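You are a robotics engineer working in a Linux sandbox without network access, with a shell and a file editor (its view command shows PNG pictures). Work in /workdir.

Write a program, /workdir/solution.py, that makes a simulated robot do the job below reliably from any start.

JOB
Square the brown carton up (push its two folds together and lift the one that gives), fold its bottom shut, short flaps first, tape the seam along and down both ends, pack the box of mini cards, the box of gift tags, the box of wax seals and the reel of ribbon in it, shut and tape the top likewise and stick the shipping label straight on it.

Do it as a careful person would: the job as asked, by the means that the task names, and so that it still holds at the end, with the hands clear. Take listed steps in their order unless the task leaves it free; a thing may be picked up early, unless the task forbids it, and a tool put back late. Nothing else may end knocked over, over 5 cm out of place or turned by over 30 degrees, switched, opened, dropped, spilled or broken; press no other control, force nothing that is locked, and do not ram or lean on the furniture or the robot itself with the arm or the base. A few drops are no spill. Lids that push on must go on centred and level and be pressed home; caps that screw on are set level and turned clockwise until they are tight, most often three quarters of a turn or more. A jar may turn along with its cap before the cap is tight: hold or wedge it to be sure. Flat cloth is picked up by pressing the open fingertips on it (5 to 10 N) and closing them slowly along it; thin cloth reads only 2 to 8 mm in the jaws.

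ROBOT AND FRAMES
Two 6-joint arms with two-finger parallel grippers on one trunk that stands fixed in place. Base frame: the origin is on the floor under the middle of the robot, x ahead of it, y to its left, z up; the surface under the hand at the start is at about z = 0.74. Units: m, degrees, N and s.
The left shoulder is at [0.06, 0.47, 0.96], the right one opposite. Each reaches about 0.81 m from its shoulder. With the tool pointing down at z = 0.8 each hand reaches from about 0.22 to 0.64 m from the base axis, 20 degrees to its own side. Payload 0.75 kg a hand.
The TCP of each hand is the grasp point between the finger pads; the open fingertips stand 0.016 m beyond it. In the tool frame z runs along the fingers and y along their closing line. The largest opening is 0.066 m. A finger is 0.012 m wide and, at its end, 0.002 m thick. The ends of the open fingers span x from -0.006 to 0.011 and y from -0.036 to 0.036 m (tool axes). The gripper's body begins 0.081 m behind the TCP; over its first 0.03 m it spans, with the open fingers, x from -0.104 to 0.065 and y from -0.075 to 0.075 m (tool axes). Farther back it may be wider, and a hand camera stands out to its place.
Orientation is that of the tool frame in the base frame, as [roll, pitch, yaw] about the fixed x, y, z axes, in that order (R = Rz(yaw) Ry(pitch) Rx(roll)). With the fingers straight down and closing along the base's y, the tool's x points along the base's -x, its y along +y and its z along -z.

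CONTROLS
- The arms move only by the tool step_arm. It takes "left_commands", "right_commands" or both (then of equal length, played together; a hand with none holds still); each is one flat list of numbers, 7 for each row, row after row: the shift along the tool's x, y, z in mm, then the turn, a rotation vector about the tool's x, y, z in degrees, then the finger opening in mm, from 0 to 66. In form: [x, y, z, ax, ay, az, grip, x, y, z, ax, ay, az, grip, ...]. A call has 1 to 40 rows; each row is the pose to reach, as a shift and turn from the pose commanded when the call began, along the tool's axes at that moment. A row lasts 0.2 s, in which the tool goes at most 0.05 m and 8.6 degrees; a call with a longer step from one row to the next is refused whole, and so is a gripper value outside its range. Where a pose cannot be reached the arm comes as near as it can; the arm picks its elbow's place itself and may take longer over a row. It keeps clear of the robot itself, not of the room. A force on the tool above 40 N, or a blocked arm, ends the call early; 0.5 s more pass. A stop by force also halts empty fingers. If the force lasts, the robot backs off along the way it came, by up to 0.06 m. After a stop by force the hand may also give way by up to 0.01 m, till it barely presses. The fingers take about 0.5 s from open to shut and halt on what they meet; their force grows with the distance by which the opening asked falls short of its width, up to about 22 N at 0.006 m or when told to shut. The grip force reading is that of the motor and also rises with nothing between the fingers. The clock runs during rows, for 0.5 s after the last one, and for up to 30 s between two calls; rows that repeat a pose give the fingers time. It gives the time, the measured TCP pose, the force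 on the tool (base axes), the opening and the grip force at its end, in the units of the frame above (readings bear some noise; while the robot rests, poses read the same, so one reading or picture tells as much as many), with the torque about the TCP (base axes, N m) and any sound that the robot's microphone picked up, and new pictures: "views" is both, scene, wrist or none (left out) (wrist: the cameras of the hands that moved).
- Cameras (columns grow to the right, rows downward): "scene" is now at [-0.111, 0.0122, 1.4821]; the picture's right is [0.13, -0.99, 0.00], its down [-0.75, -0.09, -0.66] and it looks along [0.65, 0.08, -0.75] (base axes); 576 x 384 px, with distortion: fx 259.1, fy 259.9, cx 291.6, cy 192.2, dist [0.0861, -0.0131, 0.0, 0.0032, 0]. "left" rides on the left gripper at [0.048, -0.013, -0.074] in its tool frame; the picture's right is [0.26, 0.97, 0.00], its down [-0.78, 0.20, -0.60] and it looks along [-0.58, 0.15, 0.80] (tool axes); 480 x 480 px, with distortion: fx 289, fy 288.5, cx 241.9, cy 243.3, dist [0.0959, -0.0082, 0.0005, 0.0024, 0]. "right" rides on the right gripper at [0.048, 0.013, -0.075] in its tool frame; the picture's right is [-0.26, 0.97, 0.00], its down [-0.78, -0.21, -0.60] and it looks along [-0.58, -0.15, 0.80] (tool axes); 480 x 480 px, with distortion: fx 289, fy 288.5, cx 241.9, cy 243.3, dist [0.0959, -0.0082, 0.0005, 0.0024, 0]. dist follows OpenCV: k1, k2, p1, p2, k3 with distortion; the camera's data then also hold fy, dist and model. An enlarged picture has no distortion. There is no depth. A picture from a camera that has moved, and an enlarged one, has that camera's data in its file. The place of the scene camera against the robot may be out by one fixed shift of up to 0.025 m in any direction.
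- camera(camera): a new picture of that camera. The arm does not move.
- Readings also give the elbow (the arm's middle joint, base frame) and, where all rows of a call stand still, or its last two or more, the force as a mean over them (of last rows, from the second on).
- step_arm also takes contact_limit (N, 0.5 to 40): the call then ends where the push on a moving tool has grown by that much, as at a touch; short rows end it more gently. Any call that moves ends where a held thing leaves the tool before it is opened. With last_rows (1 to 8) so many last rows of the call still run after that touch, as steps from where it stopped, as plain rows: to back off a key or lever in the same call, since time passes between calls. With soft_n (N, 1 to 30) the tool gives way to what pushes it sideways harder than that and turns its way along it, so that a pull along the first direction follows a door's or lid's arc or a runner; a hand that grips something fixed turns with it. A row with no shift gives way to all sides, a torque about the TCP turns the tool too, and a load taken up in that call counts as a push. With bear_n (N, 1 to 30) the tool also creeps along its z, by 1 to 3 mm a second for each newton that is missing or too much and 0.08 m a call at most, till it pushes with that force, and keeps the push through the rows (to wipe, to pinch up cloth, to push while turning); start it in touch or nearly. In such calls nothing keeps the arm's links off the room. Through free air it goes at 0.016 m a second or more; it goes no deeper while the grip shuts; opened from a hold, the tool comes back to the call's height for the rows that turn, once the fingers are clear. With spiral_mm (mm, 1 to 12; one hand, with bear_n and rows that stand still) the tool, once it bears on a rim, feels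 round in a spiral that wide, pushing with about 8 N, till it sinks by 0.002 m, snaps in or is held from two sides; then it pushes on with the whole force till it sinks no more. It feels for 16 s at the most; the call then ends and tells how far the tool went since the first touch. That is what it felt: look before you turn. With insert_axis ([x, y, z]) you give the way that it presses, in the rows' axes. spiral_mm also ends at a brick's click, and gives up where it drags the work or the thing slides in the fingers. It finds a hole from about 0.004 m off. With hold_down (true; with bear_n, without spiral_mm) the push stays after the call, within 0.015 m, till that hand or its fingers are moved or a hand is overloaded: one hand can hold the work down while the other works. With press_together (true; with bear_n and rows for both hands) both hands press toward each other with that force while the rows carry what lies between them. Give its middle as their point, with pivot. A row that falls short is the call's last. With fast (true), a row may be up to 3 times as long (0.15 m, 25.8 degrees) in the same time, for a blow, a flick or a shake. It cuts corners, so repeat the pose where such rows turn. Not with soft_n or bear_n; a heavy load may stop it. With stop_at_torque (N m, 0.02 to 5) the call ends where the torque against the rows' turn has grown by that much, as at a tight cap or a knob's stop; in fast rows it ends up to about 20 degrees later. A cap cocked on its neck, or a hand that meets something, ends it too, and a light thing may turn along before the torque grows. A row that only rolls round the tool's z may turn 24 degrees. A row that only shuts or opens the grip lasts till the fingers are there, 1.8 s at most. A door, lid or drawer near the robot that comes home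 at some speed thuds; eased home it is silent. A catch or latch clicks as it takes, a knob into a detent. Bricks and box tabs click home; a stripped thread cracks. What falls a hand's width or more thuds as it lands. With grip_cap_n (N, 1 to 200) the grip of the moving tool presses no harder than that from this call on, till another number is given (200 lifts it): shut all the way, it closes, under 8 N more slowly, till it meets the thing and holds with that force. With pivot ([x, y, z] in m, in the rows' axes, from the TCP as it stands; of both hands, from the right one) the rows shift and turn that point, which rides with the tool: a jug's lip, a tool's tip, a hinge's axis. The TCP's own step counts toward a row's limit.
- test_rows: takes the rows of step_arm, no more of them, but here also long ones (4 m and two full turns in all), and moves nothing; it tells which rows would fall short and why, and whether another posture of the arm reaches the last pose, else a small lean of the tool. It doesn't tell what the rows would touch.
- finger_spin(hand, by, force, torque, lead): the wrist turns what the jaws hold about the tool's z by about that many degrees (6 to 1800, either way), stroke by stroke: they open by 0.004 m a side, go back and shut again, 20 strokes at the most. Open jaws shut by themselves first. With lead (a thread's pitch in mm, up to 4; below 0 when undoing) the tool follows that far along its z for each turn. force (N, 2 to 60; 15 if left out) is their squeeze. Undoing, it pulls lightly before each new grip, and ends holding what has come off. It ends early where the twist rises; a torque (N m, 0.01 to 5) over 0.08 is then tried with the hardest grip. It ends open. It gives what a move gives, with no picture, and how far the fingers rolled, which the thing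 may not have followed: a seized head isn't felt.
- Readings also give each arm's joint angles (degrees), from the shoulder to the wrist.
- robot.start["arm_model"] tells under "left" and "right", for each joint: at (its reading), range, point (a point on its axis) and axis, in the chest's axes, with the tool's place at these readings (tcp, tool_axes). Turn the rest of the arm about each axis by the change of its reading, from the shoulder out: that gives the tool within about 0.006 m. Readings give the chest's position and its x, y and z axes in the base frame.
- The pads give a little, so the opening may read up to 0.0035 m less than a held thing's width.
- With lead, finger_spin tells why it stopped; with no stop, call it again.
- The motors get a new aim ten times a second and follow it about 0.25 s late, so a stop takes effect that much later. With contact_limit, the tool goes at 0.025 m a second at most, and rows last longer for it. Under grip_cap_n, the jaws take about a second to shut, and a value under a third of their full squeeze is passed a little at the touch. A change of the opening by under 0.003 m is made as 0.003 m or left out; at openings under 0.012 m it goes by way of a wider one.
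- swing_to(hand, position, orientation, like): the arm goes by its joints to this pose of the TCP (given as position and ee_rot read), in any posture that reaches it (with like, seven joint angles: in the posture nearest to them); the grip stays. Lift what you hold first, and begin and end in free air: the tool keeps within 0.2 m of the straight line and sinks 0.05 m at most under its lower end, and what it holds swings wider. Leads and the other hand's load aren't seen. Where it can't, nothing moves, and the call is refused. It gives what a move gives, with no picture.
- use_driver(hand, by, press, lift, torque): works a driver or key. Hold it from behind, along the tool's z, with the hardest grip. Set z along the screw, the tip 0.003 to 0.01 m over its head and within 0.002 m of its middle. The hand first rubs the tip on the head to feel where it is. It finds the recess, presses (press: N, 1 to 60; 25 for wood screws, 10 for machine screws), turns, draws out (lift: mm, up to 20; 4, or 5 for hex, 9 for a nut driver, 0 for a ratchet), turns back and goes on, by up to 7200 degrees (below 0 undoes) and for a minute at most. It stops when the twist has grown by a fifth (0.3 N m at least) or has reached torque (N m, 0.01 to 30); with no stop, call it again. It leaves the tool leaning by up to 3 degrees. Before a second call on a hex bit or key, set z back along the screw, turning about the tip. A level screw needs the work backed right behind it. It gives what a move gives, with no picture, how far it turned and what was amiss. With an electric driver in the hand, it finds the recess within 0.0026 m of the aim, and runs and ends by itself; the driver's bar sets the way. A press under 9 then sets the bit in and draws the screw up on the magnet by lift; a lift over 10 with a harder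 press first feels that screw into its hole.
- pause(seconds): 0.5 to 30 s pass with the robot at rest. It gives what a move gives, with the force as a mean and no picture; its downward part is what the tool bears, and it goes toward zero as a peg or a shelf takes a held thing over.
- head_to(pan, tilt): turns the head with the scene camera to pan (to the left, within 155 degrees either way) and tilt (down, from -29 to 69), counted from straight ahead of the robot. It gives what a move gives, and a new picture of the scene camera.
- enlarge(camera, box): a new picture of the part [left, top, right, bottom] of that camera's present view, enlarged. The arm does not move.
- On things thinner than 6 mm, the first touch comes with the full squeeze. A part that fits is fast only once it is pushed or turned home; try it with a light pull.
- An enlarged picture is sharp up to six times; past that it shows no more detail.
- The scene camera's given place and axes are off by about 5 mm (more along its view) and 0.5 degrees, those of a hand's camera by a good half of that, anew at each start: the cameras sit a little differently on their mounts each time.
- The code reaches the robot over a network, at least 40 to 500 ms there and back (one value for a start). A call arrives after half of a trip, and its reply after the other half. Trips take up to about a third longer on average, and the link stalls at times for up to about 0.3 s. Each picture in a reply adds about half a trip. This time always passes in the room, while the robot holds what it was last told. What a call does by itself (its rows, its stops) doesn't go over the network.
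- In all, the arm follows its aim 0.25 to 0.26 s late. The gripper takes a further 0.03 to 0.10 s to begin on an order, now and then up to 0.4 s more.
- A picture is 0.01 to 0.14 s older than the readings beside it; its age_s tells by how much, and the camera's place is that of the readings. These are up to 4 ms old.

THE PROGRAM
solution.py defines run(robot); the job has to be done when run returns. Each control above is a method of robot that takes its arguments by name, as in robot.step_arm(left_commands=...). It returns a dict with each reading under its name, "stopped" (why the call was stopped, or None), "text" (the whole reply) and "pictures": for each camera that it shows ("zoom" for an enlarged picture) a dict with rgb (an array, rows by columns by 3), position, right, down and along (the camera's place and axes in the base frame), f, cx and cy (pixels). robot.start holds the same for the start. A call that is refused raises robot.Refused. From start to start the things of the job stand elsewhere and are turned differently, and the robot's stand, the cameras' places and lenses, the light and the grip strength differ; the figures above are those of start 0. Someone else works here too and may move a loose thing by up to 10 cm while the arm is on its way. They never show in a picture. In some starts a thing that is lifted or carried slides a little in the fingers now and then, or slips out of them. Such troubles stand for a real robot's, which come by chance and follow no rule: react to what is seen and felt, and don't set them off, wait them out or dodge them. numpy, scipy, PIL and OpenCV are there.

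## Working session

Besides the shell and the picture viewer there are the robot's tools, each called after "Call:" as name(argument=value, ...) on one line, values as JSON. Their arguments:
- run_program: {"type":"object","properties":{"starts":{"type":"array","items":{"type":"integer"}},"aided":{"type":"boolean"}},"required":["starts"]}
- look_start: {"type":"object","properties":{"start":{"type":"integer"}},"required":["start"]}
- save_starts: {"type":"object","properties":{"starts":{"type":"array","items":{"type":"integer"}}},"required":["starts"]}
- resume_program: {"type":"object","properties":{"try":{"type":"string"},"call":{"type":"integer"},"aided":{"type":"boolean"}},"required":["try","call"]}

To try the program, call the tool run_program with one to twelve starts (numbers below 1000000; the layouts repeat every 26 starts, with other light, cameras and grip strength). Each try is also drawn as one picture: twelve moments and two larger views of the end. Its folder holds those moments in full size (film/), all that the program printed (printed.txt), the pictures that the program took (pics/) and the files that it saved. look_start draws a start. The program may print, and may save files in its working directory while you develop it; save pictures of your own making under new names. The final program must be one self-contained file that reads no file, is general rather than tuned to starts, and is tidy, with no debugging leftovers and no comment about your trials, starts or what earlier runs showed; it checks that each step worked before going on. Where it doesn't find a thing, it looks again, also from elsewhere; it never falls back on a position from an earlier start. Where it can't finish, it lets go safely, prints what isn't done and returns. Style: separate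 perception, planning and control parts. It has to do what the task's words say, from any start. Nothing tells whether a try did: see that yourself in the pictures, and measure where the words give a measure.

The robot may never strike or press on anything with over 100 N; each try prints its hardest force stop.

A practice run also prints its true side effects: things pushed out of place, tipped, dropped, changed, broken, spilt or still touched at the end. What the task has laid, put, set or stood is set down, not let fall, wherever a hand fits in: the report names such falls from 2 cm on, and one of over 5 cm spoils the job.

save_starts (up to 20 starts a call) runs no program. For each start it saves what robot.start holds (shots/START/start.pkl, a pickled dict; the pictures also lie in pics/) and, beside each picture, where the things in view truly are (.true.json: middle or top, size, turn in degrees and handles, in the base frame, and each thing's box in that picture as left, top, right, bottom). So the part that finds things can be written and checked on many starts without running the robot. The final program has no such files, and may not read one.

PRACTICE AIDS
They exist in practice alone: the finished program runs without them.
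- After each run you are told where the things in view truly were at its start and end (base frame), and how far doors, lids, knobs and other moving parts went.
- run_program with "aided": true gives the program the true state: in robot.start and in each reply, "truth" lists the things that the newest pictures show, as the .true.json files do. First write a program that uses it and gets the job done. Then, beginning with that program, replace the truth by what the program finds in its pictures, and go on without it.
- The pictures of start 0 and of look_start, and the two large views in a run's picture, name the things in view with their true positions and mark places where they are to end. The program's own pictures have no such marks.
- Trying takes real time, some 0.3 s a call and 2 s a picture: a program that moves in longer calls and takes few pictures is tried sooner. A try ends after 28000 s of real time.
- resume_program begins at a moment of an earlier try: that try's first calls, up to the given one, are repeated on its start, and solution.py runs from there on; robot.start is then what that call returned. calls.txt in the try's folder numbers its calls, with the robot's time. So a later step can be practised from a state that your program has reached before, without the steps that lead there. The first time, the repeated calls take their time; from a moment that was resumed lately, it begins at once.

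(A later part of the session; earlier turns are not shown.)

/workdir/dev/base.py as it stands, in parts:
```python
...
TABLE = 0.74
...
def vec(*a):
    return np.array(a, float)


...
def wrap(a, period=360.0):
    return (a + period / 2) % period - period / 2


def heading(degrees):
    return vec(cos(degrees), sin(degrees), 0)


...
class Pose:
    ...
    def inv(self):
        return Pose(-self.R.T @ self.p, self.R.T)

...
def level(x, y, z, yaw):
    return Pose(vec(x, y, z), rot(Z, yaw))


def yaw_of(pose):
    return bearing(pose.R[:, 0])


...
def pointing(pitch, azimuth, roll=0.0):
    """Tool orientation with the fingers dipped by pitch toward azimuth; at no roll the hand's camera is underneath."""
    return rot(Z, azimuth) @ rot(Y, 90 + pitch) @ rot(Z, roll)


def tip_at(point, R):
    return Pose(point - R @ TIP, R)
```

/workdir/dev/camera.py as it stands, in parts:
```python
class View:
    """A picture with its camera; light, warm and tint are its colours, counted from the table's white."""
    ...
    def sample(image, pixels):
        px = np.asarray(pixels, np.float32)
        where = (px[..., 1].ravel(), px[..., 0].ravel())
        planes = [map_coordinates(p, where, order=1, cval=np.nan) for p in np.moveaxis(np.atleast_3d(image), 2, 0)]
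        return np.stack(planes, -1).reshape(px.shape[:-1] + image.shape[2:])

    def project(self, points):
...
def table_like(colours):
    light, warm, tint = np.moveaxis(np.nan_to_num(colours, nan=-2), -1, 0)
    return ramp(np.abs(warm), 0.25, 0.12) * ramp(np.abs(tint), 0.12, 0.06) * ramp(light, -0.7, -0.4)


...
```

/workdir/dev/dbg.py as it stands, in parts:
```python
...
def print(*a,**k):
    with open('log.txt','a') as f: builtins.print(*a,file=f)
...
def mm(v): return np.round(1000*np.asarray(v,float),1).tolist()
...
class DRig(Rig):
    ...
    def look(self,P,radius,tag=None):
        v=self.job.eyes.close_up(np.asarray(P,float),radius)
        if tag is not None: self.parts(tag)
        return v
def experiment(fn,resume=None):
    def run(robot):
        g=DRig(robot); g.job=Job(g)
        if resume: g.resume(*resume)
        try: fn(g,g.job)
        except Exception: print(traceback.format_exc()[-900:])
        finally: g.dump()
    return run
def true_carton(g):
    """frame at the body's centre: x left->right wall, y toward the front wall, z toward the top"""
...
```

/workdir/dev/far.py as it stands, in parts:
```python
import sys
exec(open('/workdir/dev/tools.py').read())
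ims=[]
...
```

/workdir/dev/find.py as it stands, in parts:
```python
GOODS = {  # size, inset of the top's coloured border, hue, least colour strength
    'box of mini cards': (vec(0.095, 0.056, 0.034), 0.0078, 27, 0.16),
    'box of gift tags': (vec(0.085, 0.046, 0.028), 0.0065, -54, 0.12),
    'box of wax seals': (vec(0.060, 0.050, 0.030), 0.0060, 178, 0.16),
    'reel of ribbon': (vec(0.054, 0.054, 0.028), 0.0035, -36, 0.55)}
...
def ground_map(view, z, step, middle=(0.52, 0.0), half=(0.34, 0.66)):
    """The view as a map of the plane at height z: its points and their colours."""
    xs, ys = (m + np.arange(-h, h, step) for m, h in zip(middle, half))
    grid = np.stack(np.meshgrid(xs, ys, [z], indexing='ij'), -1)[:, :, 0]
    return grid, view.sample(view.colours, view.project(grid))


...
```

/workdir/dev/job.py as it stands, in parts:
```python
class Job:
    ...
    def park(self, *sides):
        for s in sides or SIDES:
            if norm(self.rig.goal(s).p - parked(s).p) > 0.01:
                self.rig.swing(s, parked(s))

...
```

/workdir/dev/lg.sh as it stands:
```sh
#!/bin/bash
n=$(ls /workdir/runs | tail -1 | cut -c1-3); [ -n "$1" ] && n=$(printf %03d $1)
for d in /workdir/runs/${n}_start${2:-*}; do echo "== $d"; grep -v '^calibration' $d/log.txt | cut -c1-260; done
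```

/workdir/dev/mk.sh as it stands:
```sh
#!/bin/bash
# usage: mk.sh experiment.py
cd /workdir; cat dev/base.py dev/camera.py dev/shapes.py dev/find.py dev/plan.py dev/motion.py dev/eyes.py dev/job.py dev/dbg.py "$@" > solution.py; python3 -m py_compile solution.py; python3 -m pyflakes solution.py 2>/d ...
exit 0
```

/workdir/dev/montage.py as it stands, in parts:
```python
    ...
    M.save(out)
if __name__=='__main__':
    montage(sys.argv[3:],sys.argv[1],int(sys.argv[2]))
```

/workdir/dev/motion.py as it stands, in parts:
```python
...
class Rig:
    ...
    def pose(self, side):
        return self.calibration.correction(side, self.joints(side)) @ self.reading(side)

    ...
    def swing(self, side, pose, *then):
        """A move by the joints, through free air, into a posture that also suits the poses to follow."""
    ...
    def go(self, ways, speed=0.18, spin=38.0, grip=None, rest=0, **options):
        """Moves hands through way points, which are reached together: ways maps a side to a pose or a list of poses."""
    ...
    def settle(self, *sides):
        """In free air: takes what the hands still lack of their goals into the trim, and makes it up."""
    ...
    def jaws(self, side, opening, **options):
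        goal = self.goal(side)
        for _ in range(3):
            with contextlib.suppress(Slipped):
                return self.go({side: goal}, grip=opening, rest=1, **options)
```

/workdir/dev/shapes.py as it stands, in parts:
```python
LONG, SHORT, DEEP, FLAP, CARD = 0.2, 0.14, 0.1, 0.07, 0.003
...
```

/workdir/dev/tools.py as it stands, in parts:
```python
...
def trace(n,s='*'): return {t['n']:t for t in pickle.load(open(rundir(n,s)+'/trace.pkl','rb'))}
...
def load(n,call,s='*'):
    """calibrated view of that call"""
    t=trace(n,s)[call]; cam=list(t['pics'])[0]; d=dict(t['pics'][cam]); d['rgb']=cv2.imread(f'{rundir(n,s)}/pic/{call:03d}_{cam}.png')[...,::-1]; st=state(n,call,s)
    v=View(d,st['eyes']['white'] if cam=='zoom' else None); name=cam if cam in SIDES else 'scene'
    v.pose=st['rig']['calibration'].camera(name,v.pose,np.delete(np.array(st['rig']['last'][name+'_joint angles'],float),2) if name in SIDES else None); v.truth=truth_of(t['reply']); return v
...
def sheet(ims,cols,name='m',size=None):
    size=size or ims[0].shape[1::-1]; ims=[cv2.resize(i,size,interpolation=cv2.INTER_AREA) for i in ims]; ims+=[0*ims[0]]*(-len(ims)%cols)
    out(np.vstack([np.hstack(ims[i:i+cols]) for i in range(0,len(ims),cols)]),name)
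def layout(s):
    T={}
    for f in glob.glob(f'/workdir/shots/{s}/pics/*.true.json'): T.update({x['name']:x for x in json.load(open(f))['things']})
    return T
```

```bash
cd /workdir; dev/lg.sh; dev/mm.py 3 0.9 - 466 L4
```

```text
== /workdir/runs/081_start16
#467 standing [0.3635, 0.0235] [-53.6, 89.1, 89.7, 92.0, 90.1, 92.0] 0.74 TRUE 0.3566 0.0173 -55.0 88.3 lt=91.7
0.7454494 P([ 0.6584 -0.2642  0.815 ] z[0. 0. 1.] x[1. 0. 0.]) 0.0 {'name': 'shipping label', 'centre': [0.648, -0.27, 0.815], 'size': [0.06, 0.1, 0.0], 'yaw': -90.0, 'tilt': 0, 'foot_top_z': [0.814, 0.816]}
#476 at r tip=[0.6287, -0.2637, 0.8127] err=[0.3, 0.5, 0.7] rerr=[0.2, -0.0, 0.1] w=0.0236 gf=0.0 q=[29, 43, 102, 41, -37, 66]
#477 shut r tip=[0.632, -0.2632, 0.8215] err=[3.6, 1.0, 9.5] rerr=[0.2, -1.3, -0.1] w=0.0 gf=33.5 q=[29, 43, 102, 42, -38, 65]
#482 over r tip=[0.3515, -0.0234, 0.9048] err=[0.0, -0.8, -1.2] rerr=[-0.1, -0.1, 0.2] w=0.0 gf=33.2 q=[36, 41, 79, -116, -76, 154]
#484 hover label in top [9.8, -39.8, 42.0] yaw 0.7 tilt 34 [0.861, 0.915] in hand [14.2, -6.6, 41.6] carton [356.9, 17.0] -54.7
wall 53 s, sim 801.7 calls 484
/workdir/runs/081_start16 5 (1554, 690)
```

View /workdir/out/m.png

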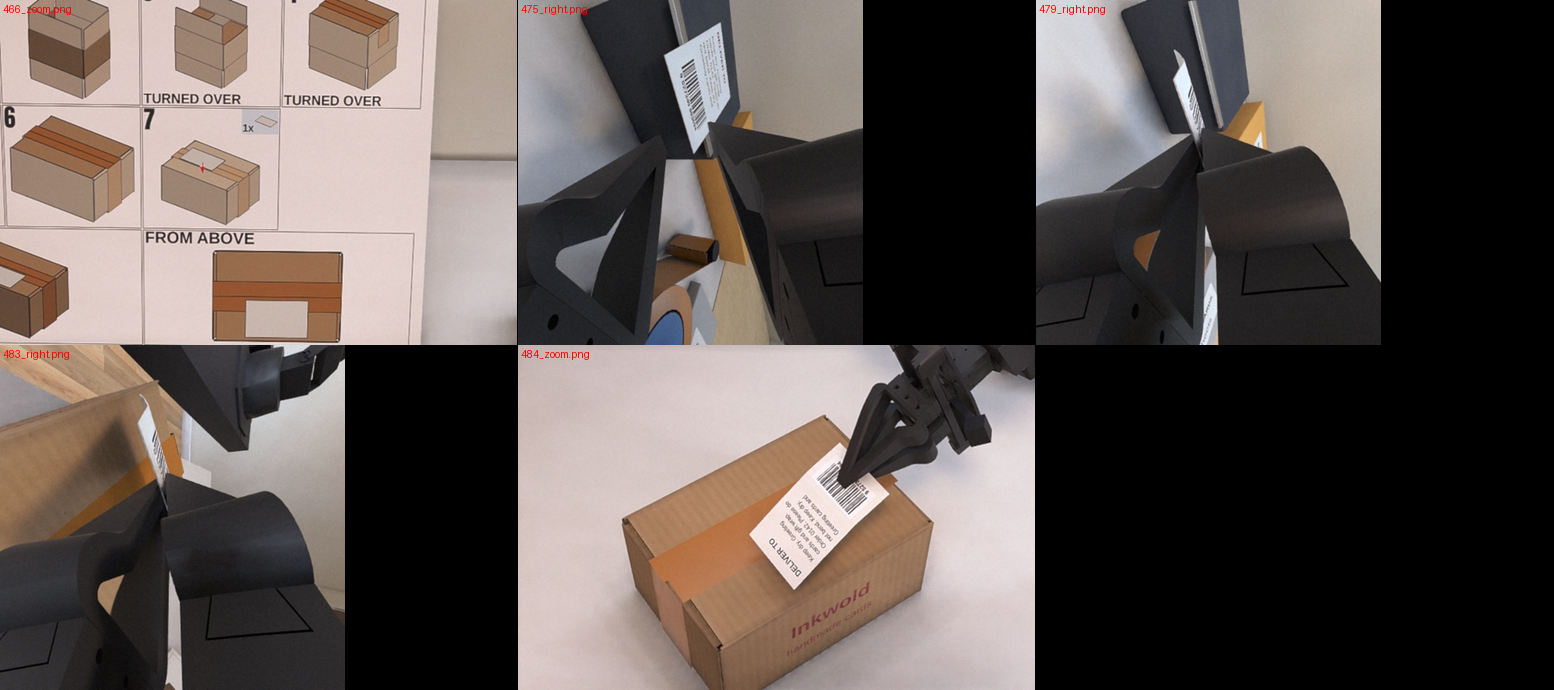

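```bash
cd /workdir; cat > exp/a25.py <<'E'
def lab(g,J,tag=''):
    g.look(J.rim.p,0.13)
    t=g.fresh.get('shipping label')
    if not t: print(tag,'label not in view'); return
    C,w=true_carton(g); top=level(*C.p[:2],J.rim.p[2]+CARD,yaw_of(C))
    print(f'#{g.n}',tag,'label in top',mm(top.inv()@np.array(t['centre'])),'yaw',round(wrap(t['yaw']+90-yaw_of(C),180),1),'tilt',t['tilt'],t['foot_top_z'],'carton',mm(C.p[:2]),round(yaw_of(C),1),g.heard[-50:]); g.heard=''
def main(g,J):
    rim=J.rim; A=-0.033
    U=lambda s,h,pitch=25: rim@tip_at(vec(s,A,h+CARD),pointing(pitch,180,90))
    V=lambda s,h: rim@tip_at(vec(s,A,h+CARD+0.003),pointing(60,-10))
    g.swing('left',V(-0.07,0.1),V(0.04,0)); g.go({'left':V(-0.06,0.03)},grip=30); g.settle('left')
    g.go({'right':[U(0.014,0.06),U(0.014,0.045)]},speed=0.04); lab(g,J,'touch')
    g.go({'right':[U(0.022,0.032),U(0.027,0.018)]},speed=0.04); lab(g,J,'lower')
    g.go({'left':[V(-0.04,0.02),V(-0.04,-0.008)]},speed=0.05); lab(g,J,'press')
    g.go({'left':[V(-0.04,0.012),V(-0.01,0.02)],'right':U(0.03,0.006)},speed=0.05)
    g.go({'left':V(-0.01,-0.008)},speed=0.05); lab(g,J,'press2')
    g.jaws('right',8); lab(g,J,'open')
    g.go({'right':U(0.07,0.01)},speed=0.03); lab(g,J,'withdraw')
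    g.go({'right':U(0.13,0.08)},speed=0.1)
    g.go({'left':[V(-0.01,0.015),V(0.015,0.015),V(0.015,-0.008),V(0.015,0.015),V(0.04,0.015),V(0.04,-0.008),V(0.04,0.015),V(0,0.08)]},speed=0.06); lab(g,J,'dabs')
    J.park(); lab(g,J,'end')
run=experiment(main,('081_start16',484))
E
dev/mk.sh exp/a25.py
```

```text
(no output)
```

Call:
resume_program(try="081_start16", call=484, aided=true)

```text
start 16: the program ran to its end; ended at 836 s after 24 calls; force stops 0; side effects: none; picture: runs/082_start16/film.png
truly, at the start (base frame, m): brown carton middle [0.44, 0.0, 0.741], turned -90.0 degrees; box of mini cards middle [0.299, 0.243, 0.757], turned -88.0 degrees; brown carton inside top [0.395, 0.0, 0.813], turned -90.0 degrees; box of gift tags middle [0.345, 0.384, 0.754], turned -103.0 degrees; box of wax seals middle [0.606, 0.231, 0.755], turned -131.0 degrees; reel of ribbon middle [0.492, 0.278, 0.754], turned -41.0 degrees; shipping label middle [0.648, -0.27, 0.815], turned -90.0 degrees; brown carton back bottom flap middle [0.355, -0.14, 0.75], turned to 0.0 degrees (shut 90.0, open 0.0); brown carton front bottom flap middle [0.355, 0.0, 0.741], turned to 0.0 degrees (shut 90.0, open 0.0); brown carton back wall middle [0.44, -0.14, 0.75], turned to 178.0 degrees (shut 90.0, open 0.0); brown carton left bottom flap middle [0.358, 0.03, 0.747], turned to 0.0 degrees (shut 90.0, open 0.0); brown carton left wall middle [0.44, 0.03, 0.747], turned to 2.0 degrees (shut 90.0, open 0.0); brown carton back top flap middle [0.525, -0.14, 0.75], turned to 0.0 degrees (shut 90.0, open 0.0); brown carton front top flap middle [0.525, 0.0, 0.741], turned to 0.0 degrees (shut 90.0, open 0.0); brown carton left top flap middle [0.522, 0.03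, 0.747], turned to 0.0 degrees (shut 90.0, open 0.0); blue tape gun middle [0.474, -0.416, 0.769], turned 10.0 degrees
truly, at the end (base frame, m): brown carton middle [0.415, 0.059, 0.791], turned -55.0 degrees; shipping label middle [0.327, -0.007, 0.843], turned 36.0 degrees; blue tape gun middle [0.464, -0.434, 0.769], turned 14.0 degrees; brown carton left top flap middle [0.32, 0.07, 0.837], turned to 91.7 degrees (shut 90.0, open 0.0); brown carton left wall middle [0.299, 0.099, 0.791], turned to 88.3 degrees (shut 90.0, open 0.0)
truly, parts that move: brown carton back bottom flap turns from 90 (shut) to 0 (open) degrees: 0 at the start, 0 to 0 on the way, 0 at the end; brown carton front bottom flap turns from 90 (shut) to 0 (open) degrees: 0 at the start, 0 to 0 on the way, 0 at the end; brown carton back wall turns from 90 (shut) to 0 (open) degrees: 178 at the start, 91.7 to 178 on the way, 91.7 at the end; brown carton left bottom flap turns from 90 (shut) to 0 (open) degrees: 0 at the start, 0 to 0 on the way, 0 at the end; brown carton left wall turns from 90 (shut) to 0 (open) degrees: 2 at the start, 2 to 88.3 on the way, 88.3 at the end; brown carton back top flap turns from 90 (shut) to 0 (open) degrees: 0 at the start, 0 to 90.1 on the way, 90.1 at the end; brown carton front top flap turns from 90 (shut) to 0 (open) degrees: 0 at the start, 0 to 89.8 on the way, 89.8 at the end; brown carton left top flap turns from 90 (shut) to 0 (open) degrees: 0 at the start, 0 to 91.7 on the way, 91.7 at the end
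```

```bash
cd /workdir; dev/lg.sh; dev/mm.py 4 0.75 - L8
```

```text
== /workdir/runs/082_start16
#491 touch label in top [-6.7, -35.5, 28.0] yaw 0.7 tilt 35 [0.847, 0.901] carton [356.9, 17.0] -54.7 
#493 lower label in top [-3.4, -37.8, 12.0] yaw 1.7 tilt 18 [0.843, 0.874] carton [356.9, 17.0] -54.7 
#495 press label in top [-2.6, -38.4, 12.0] yaw 0.7 tilt 28 [0.843, 0.873] carton [356.9, 17.0] -54.7 
#498 press2 label in top [-1.2, -38.2, 6.0] yaw 0.7 tilt 8 [0.843, 0.862] carton [357.9, 16.0] -54.7 
#500 open label in top [0.2, -37.9, 4.0] yaw 0.7 tilt 1 [0.843, 0.857] carton [357.9, 16.0] -54.7 
#502 withdraw label in top [1.0, -38.5, -3.0] yaw 0.7 tilt 1 [0.843, 0.844] carton [357.9, 16.0] -54.7 
#505 dabs label in top [1.0, -38.5, -3.0] yaw 0.7 tilt 0 [0.843, 0.843] carton [357.9, 16.0] -54.7 
#508 end label in top [1.5, -38.5, -3.0] yaw 1.0 tilt 0 [0.843, 0.843] carton [357.6, 16.3] -55.0 
wall 75 s, sim 835.4 calls 508
/workdir/runs/082_start16 8 (1728, 576)
```

View /workdir/out/m.png

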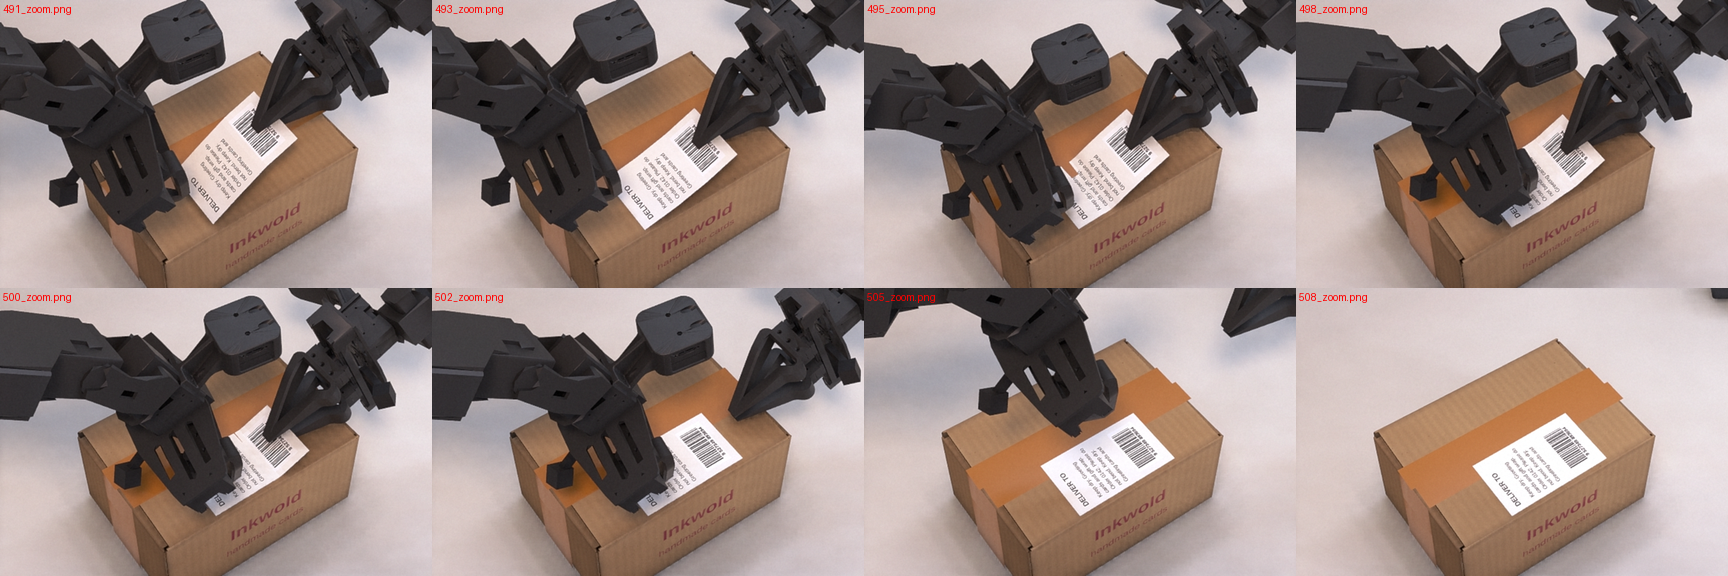

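```bash
cd /workdir
cat > /tmp/map.py <<'E'
exec(open('/workdir/dev/tools.py').read())
def flat_of(T):
    c=T['brown carton']; return vec(*(np.array(c['centre'][:2])+0.07*heading(c['yaw'])[:2]),c['yaw'])
S=330
def px(p): return (int((0.55-p[1])*S),int((0.85-p[0])*S))
def rect(im,pose,l,w,col,t=1):
    cv2.polylines(im,[np.array([px(pose@vec(a*l/2,b*w/2,0)) for a,b in((1,1),(1,-1),(-1,-1),(-1,1))])],True,col,t,cv2.LINE_AA)
def base(s):
    T=layout(s); im=np.full((int(0.7*S),int(1.15*S),3),255,np.uint8)
    f=flat_of(T); F=level(f[0],f[1],0,f[2]); rect(im,F,0.34,0.24,(150,90,30),2); cv2.line(im,px(F.p),px(F@vec(0.17,0,0)),(150,90,30),1)
    rect(im,level(0.352,0,0,-50),0.2,0.14,(180,180,180))
    for n,col in zip(GOODS,((200,180,0),(230,100,170),(0,120,255),(230,0,0))):
        t=T[n]; rect(im,level(*t['centre'],t['yaw']),*t['size'][:2],col,2)
    t=T['blue tape gun']; rect(im,level(*t['centre'],t['yaw']),*t['size'][:2],(0,0,200))
    t=T['shipping label']; rect(im,level(*t['centre'],t['yaw'])@Pose(vec(0,0.033,0)),0.11,0.16,(0,0,0))
    cv2.line(im,px((0.2,1)),px((0.2,-1)),(0,0,0)); cv2.putText(im,str(s),(5,20),0,0.7,(0,0,0),2); cv2.rectangle(im,(0,0),im.shape[1::-1],(0,0,0))
    return im
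if __name__=='__main__': sheet([base(s) for s in range(26)],5)
E
python3 /tmp/map.py
```

```text
Traceback (most recent call last):
  File "/tmp/map.py", line 18, in <module>
    if __name__=='__main__': sheet([base(s) for s in range(26)],5)
                                    ~~~~^^^
  File "/tmp/map.py", line 14, in base
    t=T['blue tape gun']; rect(im,level(*t['centre'],t['yaw']),*t['size'][:2],(0,0,200))
      ~^^^^^^^^^^^^^^^^^
KeyError: 'blue tape gun'
```

View /workdir/out/m.png

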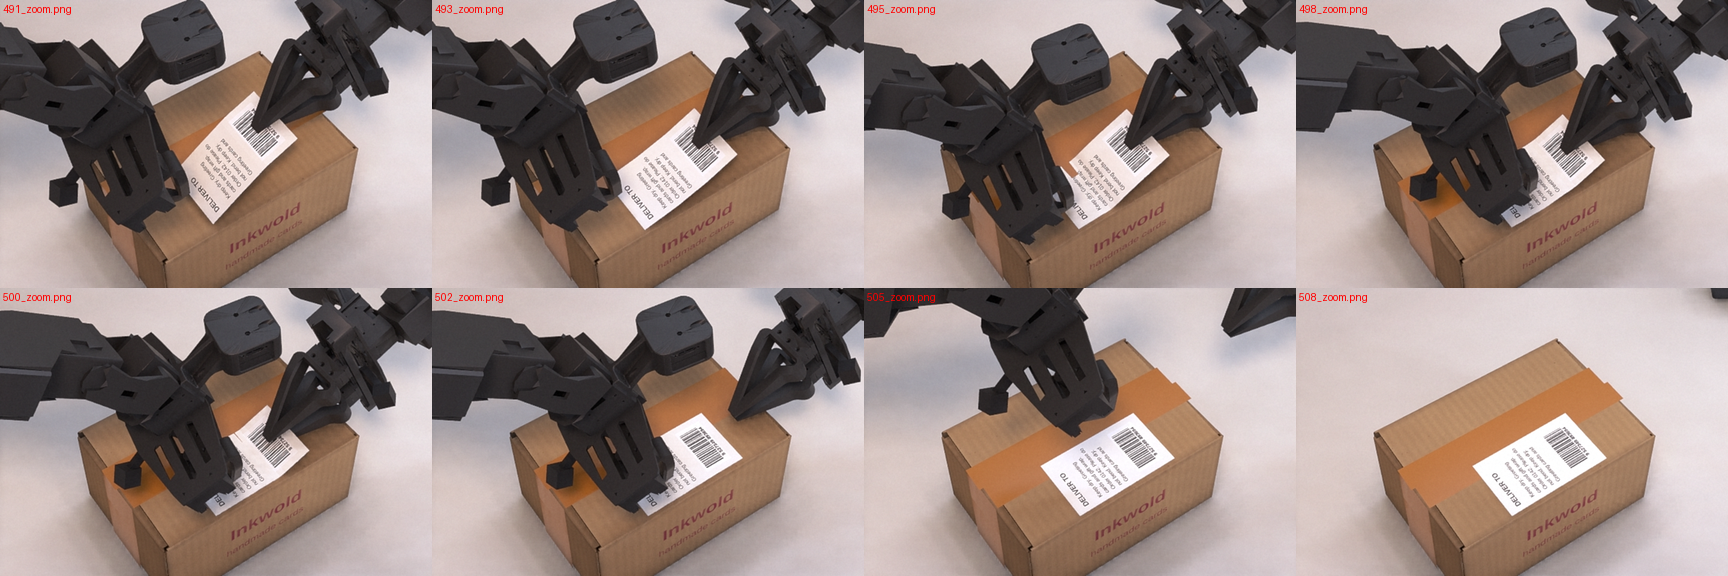

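```bash
cd /workdir; cat > /tmp/n.py <<'E'
exec(open('/workdir/dev/tools.py').read())
for s in range(26):
    T=layout(s); print(s,[k for k in T if 'brown' not in k and k not in GOODS], [k for k in GOODS if k not in T], 'brown carton' in T)
L=pickle.load(open('/workdir/dev/layouts.pkl','rb')); print(type(L)); print(L[0] if not isinstance(L,dict) else list(L.items())[0])
E
python3 /tmp/n.py | cut -c1-900
```

```text
0 ['shipping label'] [] True
1 ['shipping label', 'blue tape gun'] [] True
2 ['shipping label', 'blue tape gun'] [] True
3 ['shipping label', 'pack of tissue paper'] [] True
4 ['shipping label', 'label feeder'] [] True
5 ['shipping label', 'blue tape gun'] [] True
6 ['shipping label', 'label feeder'] [] True
7 ['shipping label', 'blue tape gun'] [] True
8 ['shipping label', 'pack of tissue paper'] [] True
9 ['shipping label', 'pack of tissue paper'] [] True
10 ['shipping label', 'blue tape gun'] [] True
11 ['shipping label', 'blue tape gun', 'label feeder'] [] False
12 ['shipping label', 'pack of tissue paper'] [] True
13 ['shipping label', 'pack of tissue paper'] [] True
14 ['shipping label', 'pack of tissue paper'] [] True
15 ['shipping label', 'pack of tissue paper'] [] True
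16 ['shipping label', 'blue tape gun'] [] True
17 ['shipping label', 'blue tape gun'] [] True
18 ['shipping label', 'pack of tissue paper'] [] True
19 ['shipping label', 'pack of tissue paper'] [] True
20 ['shipping label', 'blue tape gun'] [] True
21 ['shipping label'] [] True
22 ['shipping label', 'pack of tissue paper'] [] True
23 ['shipping label', 'pack of tissue paper', 'label feeder'] [] False
24 ['shipping label', 'blue tape gun'] [] True
25 ['shipping label', 'pack of tissue paper'] [] True
<class 'dict'>
(0, {'C': (np.float64(0.35186300939501236), np.float64(-0.09680633150012488), -62.0), 'goods': [(0.415, 0.158, 94.0), (0.316, 0.251, 62.0), (0.575, 0.158, -81.0), (0.528, -0.03, -16.0)], 'G': (np.float64(0.4747575975468412), np.float64(-0.47918547170579906), np.float64(11.260717238525949)), 'L': (0.63, -0.294, -82.0)})
```

```bash
cd /workdir; cat > dev/maps.py <<'E'
exec(open('/workdir/dev/tools.py').read())
LAY=pickle.load(open('/workdir/dev/layouts.pkl','rb'))
S=330
def px(p): return (int((0.55-p[1])*S),int((0.85-p[0])*S))
def rect(im,pose,l,w,col,t=1):
    cv2.polylines(im,[np.array([px(pose@vec(a*l/2,b*w/2,0)) for a,b in((1,1),(1,-1),(-1,-1),(-1,1))])],True,col,t,cv2.LINE_AA)
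COLS=((200,180,0),(230,100,170),(0,120,255),(230,0,0))
def base(s):
    T=LAY[s]; im=np.full((int(0.7*S),int(1.15*S),3),255,np.uint8)
    f=T['C']; F=level(f[0],f[1],0,f[2]); rect(im,F,0.34,0.24,(150,90,30),2); cv2.line(im,px(F.p),px(F@vec(0.17,0,0)),(150,90,30),1)
    rect(im,level(0.352,0,0,-50),0.2,0.14,(180,180,180))
    for n,t,col in zip(GOODS,T['goods'],COLS): rect(im,level(t[0],t[1],0,t[2]),*GOODS[n][0][:2],col,2)
    t=T['G']; rect(im,level(t[0],t[1],0,t[2]),0.307,0.125,(0,0,200))
    t=T['L']; rect(im,level(t[0],t[1],0,t[2])@Pose(vec(0,0.033,0)),0.11,0.16,(0,0,0))
    t=layout(s).get('pack of tissue paper')
    if t: rect(im,level(*t['centre'],t['yaw']),*t['size'][:2],(120,0,160))
    cv2.line(im,px((0.2,1)),px((0.2,-1)),(0,0,0)); cv2.putText(im,str(s),(5,20),0,0.7,(0,0,0),2); cv2.rectangle(im,(0,0),im.shape[1::-1],(0,0,0))
    return im
if __name__=='__main__': sheet([base(s) for s in range(26)],5)
E
python3 dev/maps.py
```

```text
(no output)
```

View /workdir/out/m.png

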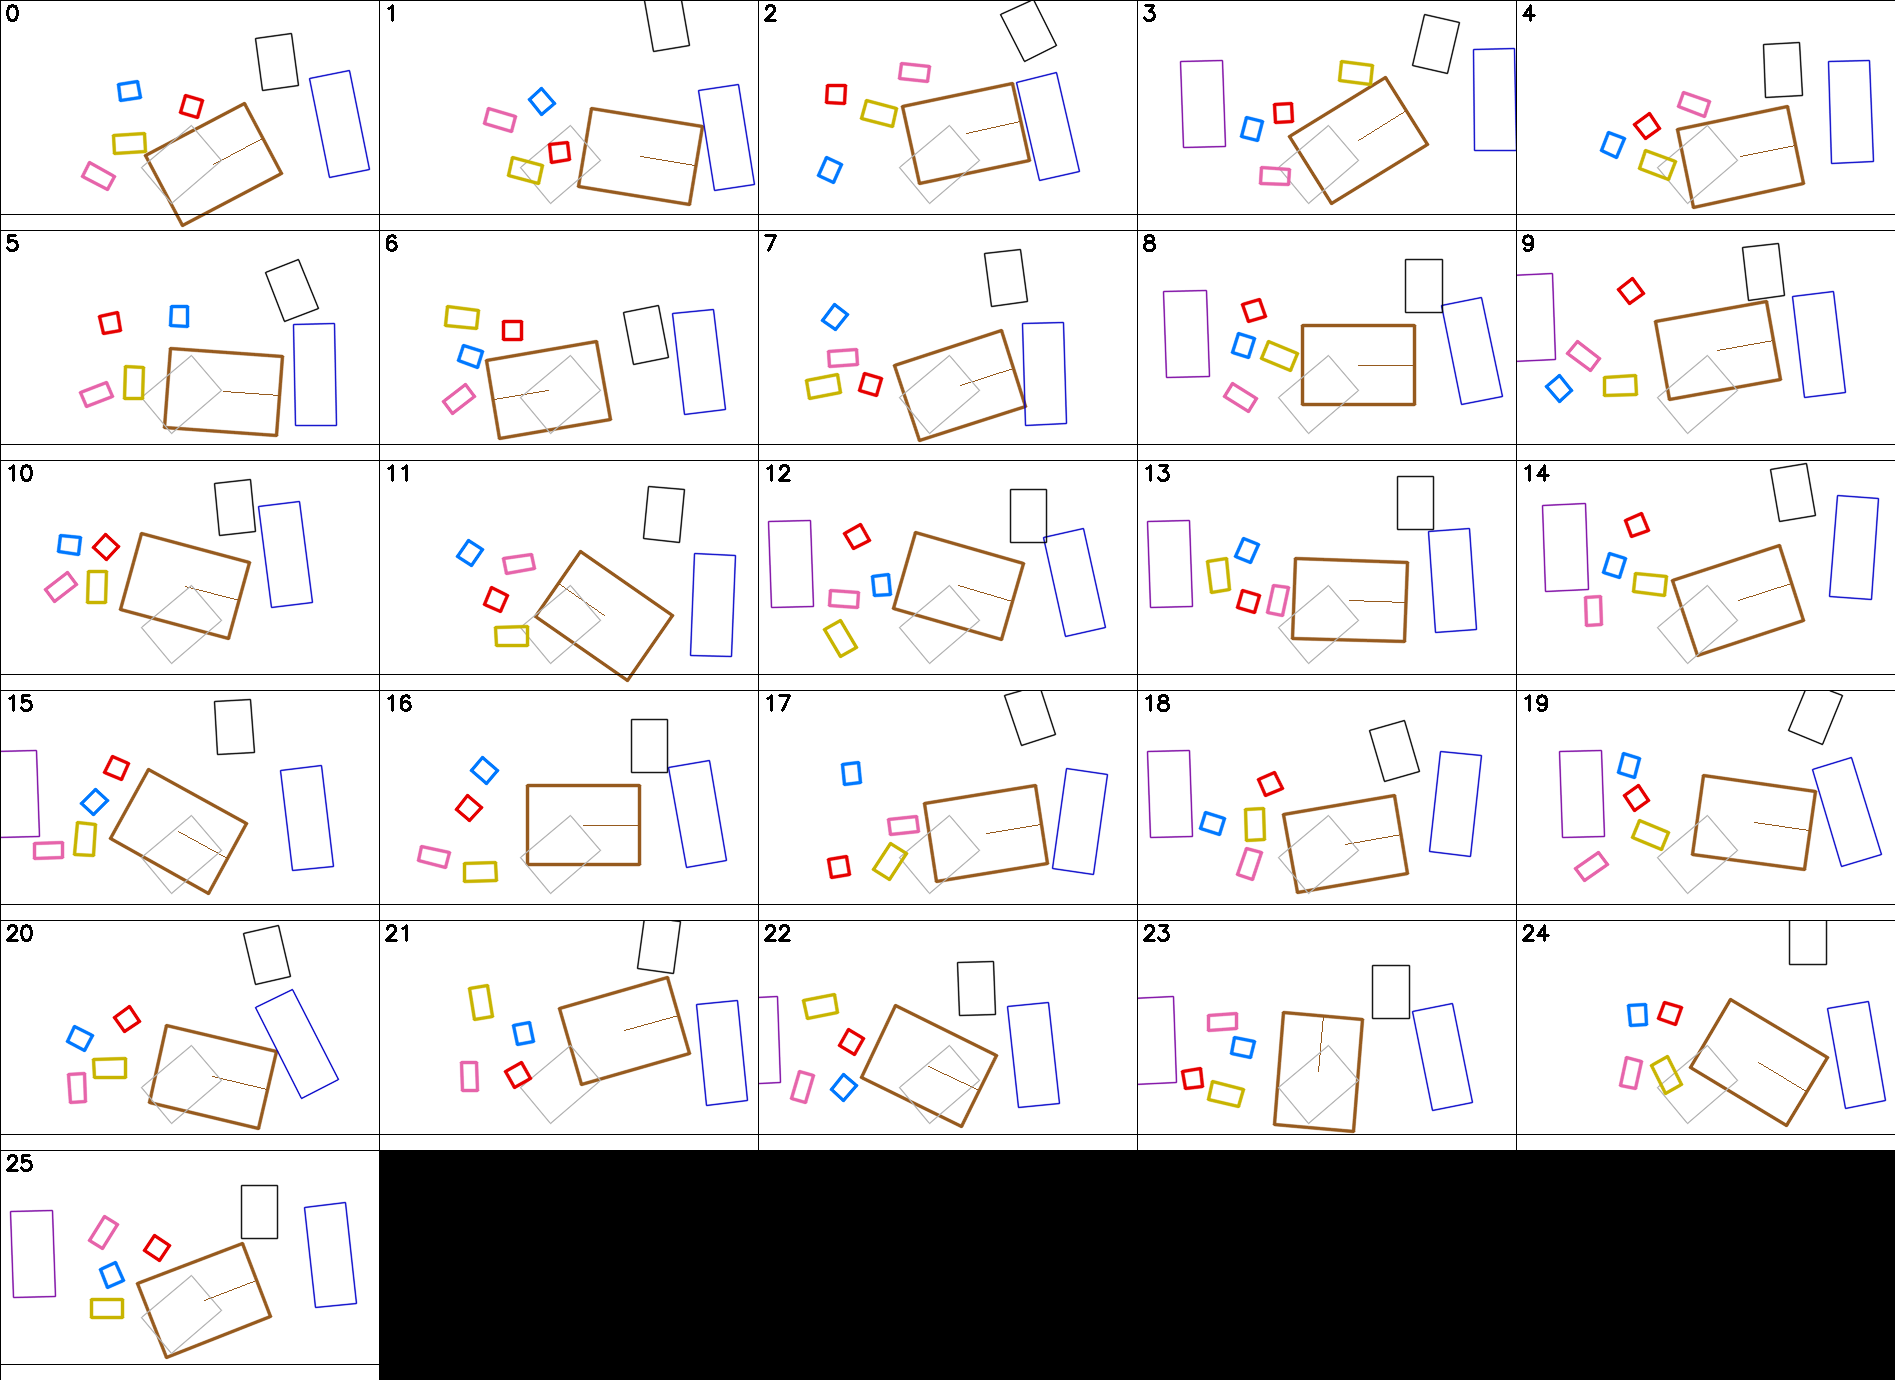

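```bash
cd /workdir; dev/lg.sh 79 | cut -c1-230; grep -h -A3 feeder shots/6/pics/*scene*.true.json | head -3; python3 - <<'E'
exec(open('/workdir/dev/tools.py').read())
for s in (4,6,23):
    T=layout(s); print(T['label feeder'],T['shipping label'])
print(layout(3)['pack of tissue paper'])
E
```

```text
== /workdir/runs/079_start16
#360 short l tip=[0.3218, 0.0477, 0.8442] err=[1.0, -0.6, 4.4] rerr=[-0.6, -0.4, -0.1] w=0.0 gf=23.5 q=[60, 21, 129, 9, -29, -5]
#360 short r tip=[0.3764, -0.0288, 0.8474] err=[0.6, 2.0, 7.6] rerr=[0.6, -0.4, -0.4] w=0.0 gf=26.3 q=[35, 46, 78, 60, 75, -118]
#364 standing [0.3475, 0.0104] [-54.7, 87.6, -50.2, 45.4, -48.5, 44.9] 0.78 TRUE n o   t r u t h
#370 pliers l tip=[0.284, 0.0789, 0.8086] err=[-0.6, 0.3, 4.6] rerr=[-0.2, -0.2, 0.1] w=0.0462 gf=0.7 q=[60, 29, 95, 4, 55, -88]
  #372 step_arm stopped=stopped in row 2 (left hand): the held thing left the tool; the commanded pose is now the  []
#378 standing [0.3454, 0.0088] [-55.6, 87.9, -48.9, 44.9, -48.0, 92.6] 0.69 TRUE n o   t r u t h
#383 pliers r tip=[0.4101, -0.0592, 0.8124] err=[2.7, 1.1, 8.4] rerr=[1.0, -0.8, -0.3] w=0.0462 gf=0.2 q=[50, 43, 70, -4, 66, 17]
  #384 step_arm stopped=stopped in row 2 (right hand): the held thing left the tool; the commanded pose is now the []
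#391 standing [0.3457, 0.0088] [-55.8, 87.2, -49.8, 85.8, -47.6, 93.6] 0.81 TRUE n o   t r u t h
#392 short carton [0.397, 0.045, 0.791] -56.0 90 Bt=-46.6 lt=91.9
 in rim: cards [-25.0, -11.6, 23.0] yaw 90 tilt 5; tags [47.4, -10.0, 20.0] yaw 89 tilt 0; seals [6.3, 23.9, 52.0] yaw 88 tilt 6; ribbon [5.2, -45.5, 51.0] yaw 82 tilt 7;
#405 hold l tip=[0.3688, -0.0346, 0.8473] err=[-0.5, -5.1, 24.3] rerr=[-1.9, 0.7, 0.7] w=0.0659 gf=0.0 q=[42, 48, 74, 69, 63, -113]
#405 hold r tip=[0.3228, -0.0063, 0.8466] err=[3.5, 2.9, 5.6] rerr=[1.0, -0.5, -0.0] w=0.0 gf=24.4 q=[72, 27, 114, -109, 34, 134]
#406 hold carton [0.414, 0.058, 0.791] -55.0 90 Bb=90.0 Bt=90.3 bw=91.7 fb=90.0 ft=86.8 lb=89.7 lt=91.8 lw=88.3 rb=89.7 rt=90.0
#408 bridge l tip=[0.3692, -0.0351, 0.8473] err=[-0.2, -5.6, 24.3] rerr=[-2.0, 0.7, 0.9] w=0.0659 gf=0.0 q=[42, 48, 74, 69, 63, -113]
#409 standing [0.362, 0.0224] [-54.1, 89.3, 89.6, 92.0, 90.3, 92.0] 0.75 TRUE 0.3565 0.0155 -55.2 88.3 bb=90.0 bt=90.3 fb=90.0 ft=86.8 lb=89.7 lt=91.8 rt=90.0
gun 0.9278712 P([ 0.4797 -0.4198  0.769 ] z[0. 0. 1.] x[0.971 0.24  0.   ])
again (np.float32(0.9275298), P([ 0.4795 -0.4194  0.769 ] z[0. 0. 1.] x[0.973 0.229 0.   ]))
grip 0.7111699310614547 [37.6893 -0.0828 -0.0151]
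grip 0.60327183961016 [37.9547 -0.0852 -0.014 ]
  !! #425 right beyond reach by 0.015
  #429 step_arm stopped=None ['heard: rip']
#430 in kin roller [-90.1, -9.0, -49.1] w 0.0232 F [-22.0, 20.0, -1.0] carton [356.5, 15.5] -55.2 bt=90.3 ft=86.9 TRUE roller [-112.2, -6.3, -44.5] beta 14.2 side -1.0 turn -0.3 heard: rip
  #431 step_arm stopped=None ['heard: rip, rip']
  #432 step_arm stopped=None ['heard: rip']
  #433 step_arm stopped=None ['heard: rip']
#434 top kin roller [-53.6, -1.8, 10.7] w 0.0217 F [-15.0, 18.0, 8.0] carton [356.5, 15.5] -55.2 bt=90.4 ft=87.5 TRUE roller [-44.1, -1.4, 12.4] beta 2.5 side 0.0 turn -3.4 heard: rip, ripheard: ripheard: rip
  #437 step_arm stopped=None ['heard: rip, rip, rip, rip']
#438 end kin roller [99.0, -2.8, 8.7] w 0.0217 F [-6.0, 16.0, 5.0] carton [356.9, 17.0] -54.7 bt=90.3 ft=89.6 TRUE roller [109.4, 6.2, 8.7] beta 2.3 side 2.0 turn -1.5 heard: rip, rip, rip, rip
  #442 step_arm stopped=None ['heard: rip']
#443 in kin roller [100.5, -1.7, -6.7] w 0.0231 F [13.0, 13.0, -11.0] carton [356.9, 17.0] -54.7 bt=90.2 ft=89.7 TRUE roller [118.5, 3.9, -35.8] beta 62.7 side -2.0 turn -3.7 heard: rip
#445 down kin roller [100.2, -1.2, -20.6] w 0.0232 F [5.0, 2.0, 0.0] carton [356.9, 17.0] -54.7 bt=90.1 ft=89.7 TRUE roller [118.2, 3.7, -50.8] beta 62.1 side -2.0 turn -3.7 
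  #446 step_arm stopped=None ['heard: snap']
#447 tilt kin roller [104.3, -0.8, -39.1] w 0.0226 F [3.0, 2.0, -13.0] carton [356.9, 17.0] -54.7 bt=90.1 ft=89.8 TRUE roller [127.0, -0.7, -46.9] beta 23.1 side -1.0 turn -1.5 heard: snap
grip 0.6027244920110059 [39.8395 -0.0921 -0.0141]
#455 over tcp in gun [-92.6, -12.3, -7.4] psi 41.9 y [-0.04, 1.0, 0.01] roller [0.6415, -0.4474, 0.7683] w 0.0217
#460 standing [0.3636, 0.0235] [-53.7, 89.0, 89.8, 92.0, 90.1, 92.0] 0.76 TRUE 0.3566 0.0173 -55.0 88.3 lt=91.7
wall 423 s, sim 770.4 calls 464
{"time_s": 0.0, "things": [{"name": "brown carton", "centre": [0.377, -0.032, 0.741], "size": [0.2, 0.1, 0.003], "yaw": 100.0, "tilt": 0, "foot_top_z": [0.74, 0.743]}, {"name": "box of mini cards", "centre": [0.584, 0.299, 0.757], "size": [0.095, 0.056, 0.034], "yaw": -97.0, "tilt": 0, "foot_top_z": [0.74, 0.774], "box": [220, 173, 246, 189]}, {"name": "brown carton inside", "top": [0.421, -0.024, 0.813], "size": [0.188, 0.128], "yaw": 100.0}, {"name": "box of gift tags", "centre": [0.339, 0.308, 0.754], "size": [0.085, 0.046, 0.028], "yaw": 127.0, "tilt": 0, "foot_top_z": [0.74, 0.768], "box": [201, 218, 230, 241]}, {"name": "box of wax seals", "centre": [0.468, 0.273, 0.755], "size": [0.06, 0.05, 0.03], "yaw": -109.0, "tilt": 0, "foot_top_z": [0.74, 0.77], "box": [223, 194, 243, 211]}, {"name": "reel of ribbon", "centre": [0.545, 0.146, 0.754], "size": [0.054, 0.054, 0.028], "yaw": 1.0, "tilt": 0, "foot_top_z": [0.74, 0.768], "box": [260, 182, 273, 196]}, {"name": "shipping label", "centre": [0.499, -0.265, 0.815], "size": [0.06, 0.1, 0.0], "yaw": -79.0, "tilt": 0, "foot_top_z": [0.814, 0.816], "box": [361, 181, 382, 203]}, {"name": "brown carton left top flap", "centre": [0.301, -0.076, 0.747], "handles": [[0.275, -0.081, 0.747]], "moves":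 "turns", "axis": [0.18, -0.98, -0.03], "pivot": [0.336, -0.07, 0.747], "now": 0.0, "shut_open": [90.0, 0.0], "box": [300, 234, 342, 256]}, {"name": "brown carton left wall", "centre": [0.382, -0.062, 0.747], "moves": "turns", "axis": [0.98, 0.18, 0.0], "pivot": [0.37, 0.007, 0.748], "now": 2.0, "shut_open": [90.0, 0.0], "box": [296, 213, 337, 238]}, {"name": "brown carton front top flap", "centre": [0.293, -0.047, 0.741], "handles": [[0.266, -0.052, 0.741]], "moves": "turns", "axis": [-0.18, 0.98, 0.0], "pivot": [0.328, -0.041, 0.741], "now": 0.0, "shut_open": [90.0, 0.0], "box": [286, 239, 342, 260]}, {"name": "brown carton left bottom flap", "centre": [0.463, -0.047, 0.747], "handles": [[0.486, -0.021, 0.748]], "moves": "turns", "axis": [-0.18, 0.98, 0.03], "pivot": [0.428, -0.054, 0.747], "now": 0.0, "shut_open": [90.0, 0.0], "box": [294, 199, 330, 216]}, {"name": "brown carton front bottom flap", "centre": [0.461, -0.017, 0.741], "handles": [[0.493, -0.044, 0.741]], "moves": "turns", "axis": [0.18, -0.98, 0.0], "pivot": [0.426, -0.023, 0.741], "now": 0.0, "shut_open": [90.0, 0.0], "box": [293, 199, 325, 215]}, {"name": "brown carton back top flap", "centre": [0.268, 0.091, 0.75], "handles": [[0.241, 0.086, 0.75]], "moves": "turns", "axis": [0.18, -0.98, 0.0], "pivot": [0.303, 0.097, 0.75], "now": 0.0, "shut_open": [90.0, 0.0], "box": [244, 237, 302, 263]}, {"name": "brown carton back wall", "centre": [0.352, 0.106, 0.75], "moves": "turns", "axis": [0.98, 0.18, 0.0], "pivot": [0.335, 0.204, 0.748], "now": 178.0, "shut_open": [90.0, 0.0], "box": [243, 215, 299, 245]}, {"name": "label feeder", "centre": [0.531, -0.258, 0.777], "size": [0.12, 0.118, 0.075], "yaw": -79.0, "tilt": 0, "foot_top_z": [0.74, 0.815], "box": [345, 174, 386, 209]}, {"name": "brown carton back bottom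 flap", "centre": [0.436, 0.121, 0.75], "handles": [[0.457, 0.157, 0.75]], "moves": "turns", "axis": [-0.18, 0.98, 0.0], "pivot": [0.401, 0.114, 0.75], "now": 0.0, "shut_open": [90.0, 0.0], "box": [245, 201, 295, 221]}]}
{'name': 'label feeder', 'centre': [0.638, -0.258, 0.777], 'size': [0.12, 0.118, 0.075], 'yaw': -87.0, 'tilt': 0, 'foot_top_z': [0.74, 0.815]} {'name': 'shipping label', 'centre': [0.605, -0.26, 0.815], 'size': [0.06, 0.1, 0.0], 'yaw': -87.0, 'tilt': 0, 'foot_top_z': [0.814, 0.816]}
{'name': 'label feeder', 'centre': [0.531, -0.258, 0.777], 'size': [0.12, 0.118, 0.075], 'yaw': -79.0, 'tilt': 0, 'foot_top_z': [0.74, 0.815]} {'name': 'shipping label', 'centre': [0.499, -0.265, 0.815], 'size': [0.06, 0.1, 0.0], 'yaw': -79.0, 'tilt': 0, 'foot_top_z': [0.814, 0.816]}
{'name': 'label feeder', 'centre': [0.631, -0.22, 0.777], 'size': [0.12, 0.118, 0.075], 'yaw': -90.0, 'tilt': 0, 'foot_top_z': [0.74, 0.815]} {'name': 'shipping label', 'centre': [0.598, -0.22, 0.815], 'size': [0.06, 0.1, 0.0], 'yaw': -90.0, 'tilt': 0, 'foot_top_z': [0.814, 0.816]}
{'name': 'pack of tissue paper', 'centre': [0.535, 0.35, 0.748], 'size': [0.26, 0.13, 0.016], 'yaw': 2.0, 'tilt': 0, 'foot_top_z': [0.74, 0.756], 'box': [303, 171, 462, 314]}
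```

```bash
cd /workdir; cat > /tmp/fm.py <<'E'
exec(open('/workdir/dev/tools.py').read())
ims=[]
for n,s in ((45,0),(45,6),(45,7),(45,23),(48,9),(78,16)):
    tr=trace(n,s); c=[k for k,t in tr.items() if t['name']=='head_to']
    if not c: 
        print('none',n,s); continue
    v=load(n,c[-1],s)
    grid,col=ground_map(v,TABLE,0.004,(0.5,0),(0.35,0.6))
    rgb=np.nan_to_num(View.sample(v.rgb.astype(np.float32),v.project(grid))).astype(np.uint8)[::-1,::-1]
    t=table_like(col)[::-1,::-1]
    ims+=[cv2.resize(np.hstack([rgb,np.dstack([np.uint8(255*t)]*3)]),None,fx=1.5,fy=1.5)]
sheet(ims,2)
E
python3 /tmp/fm.py
```

```text
(no output)
```

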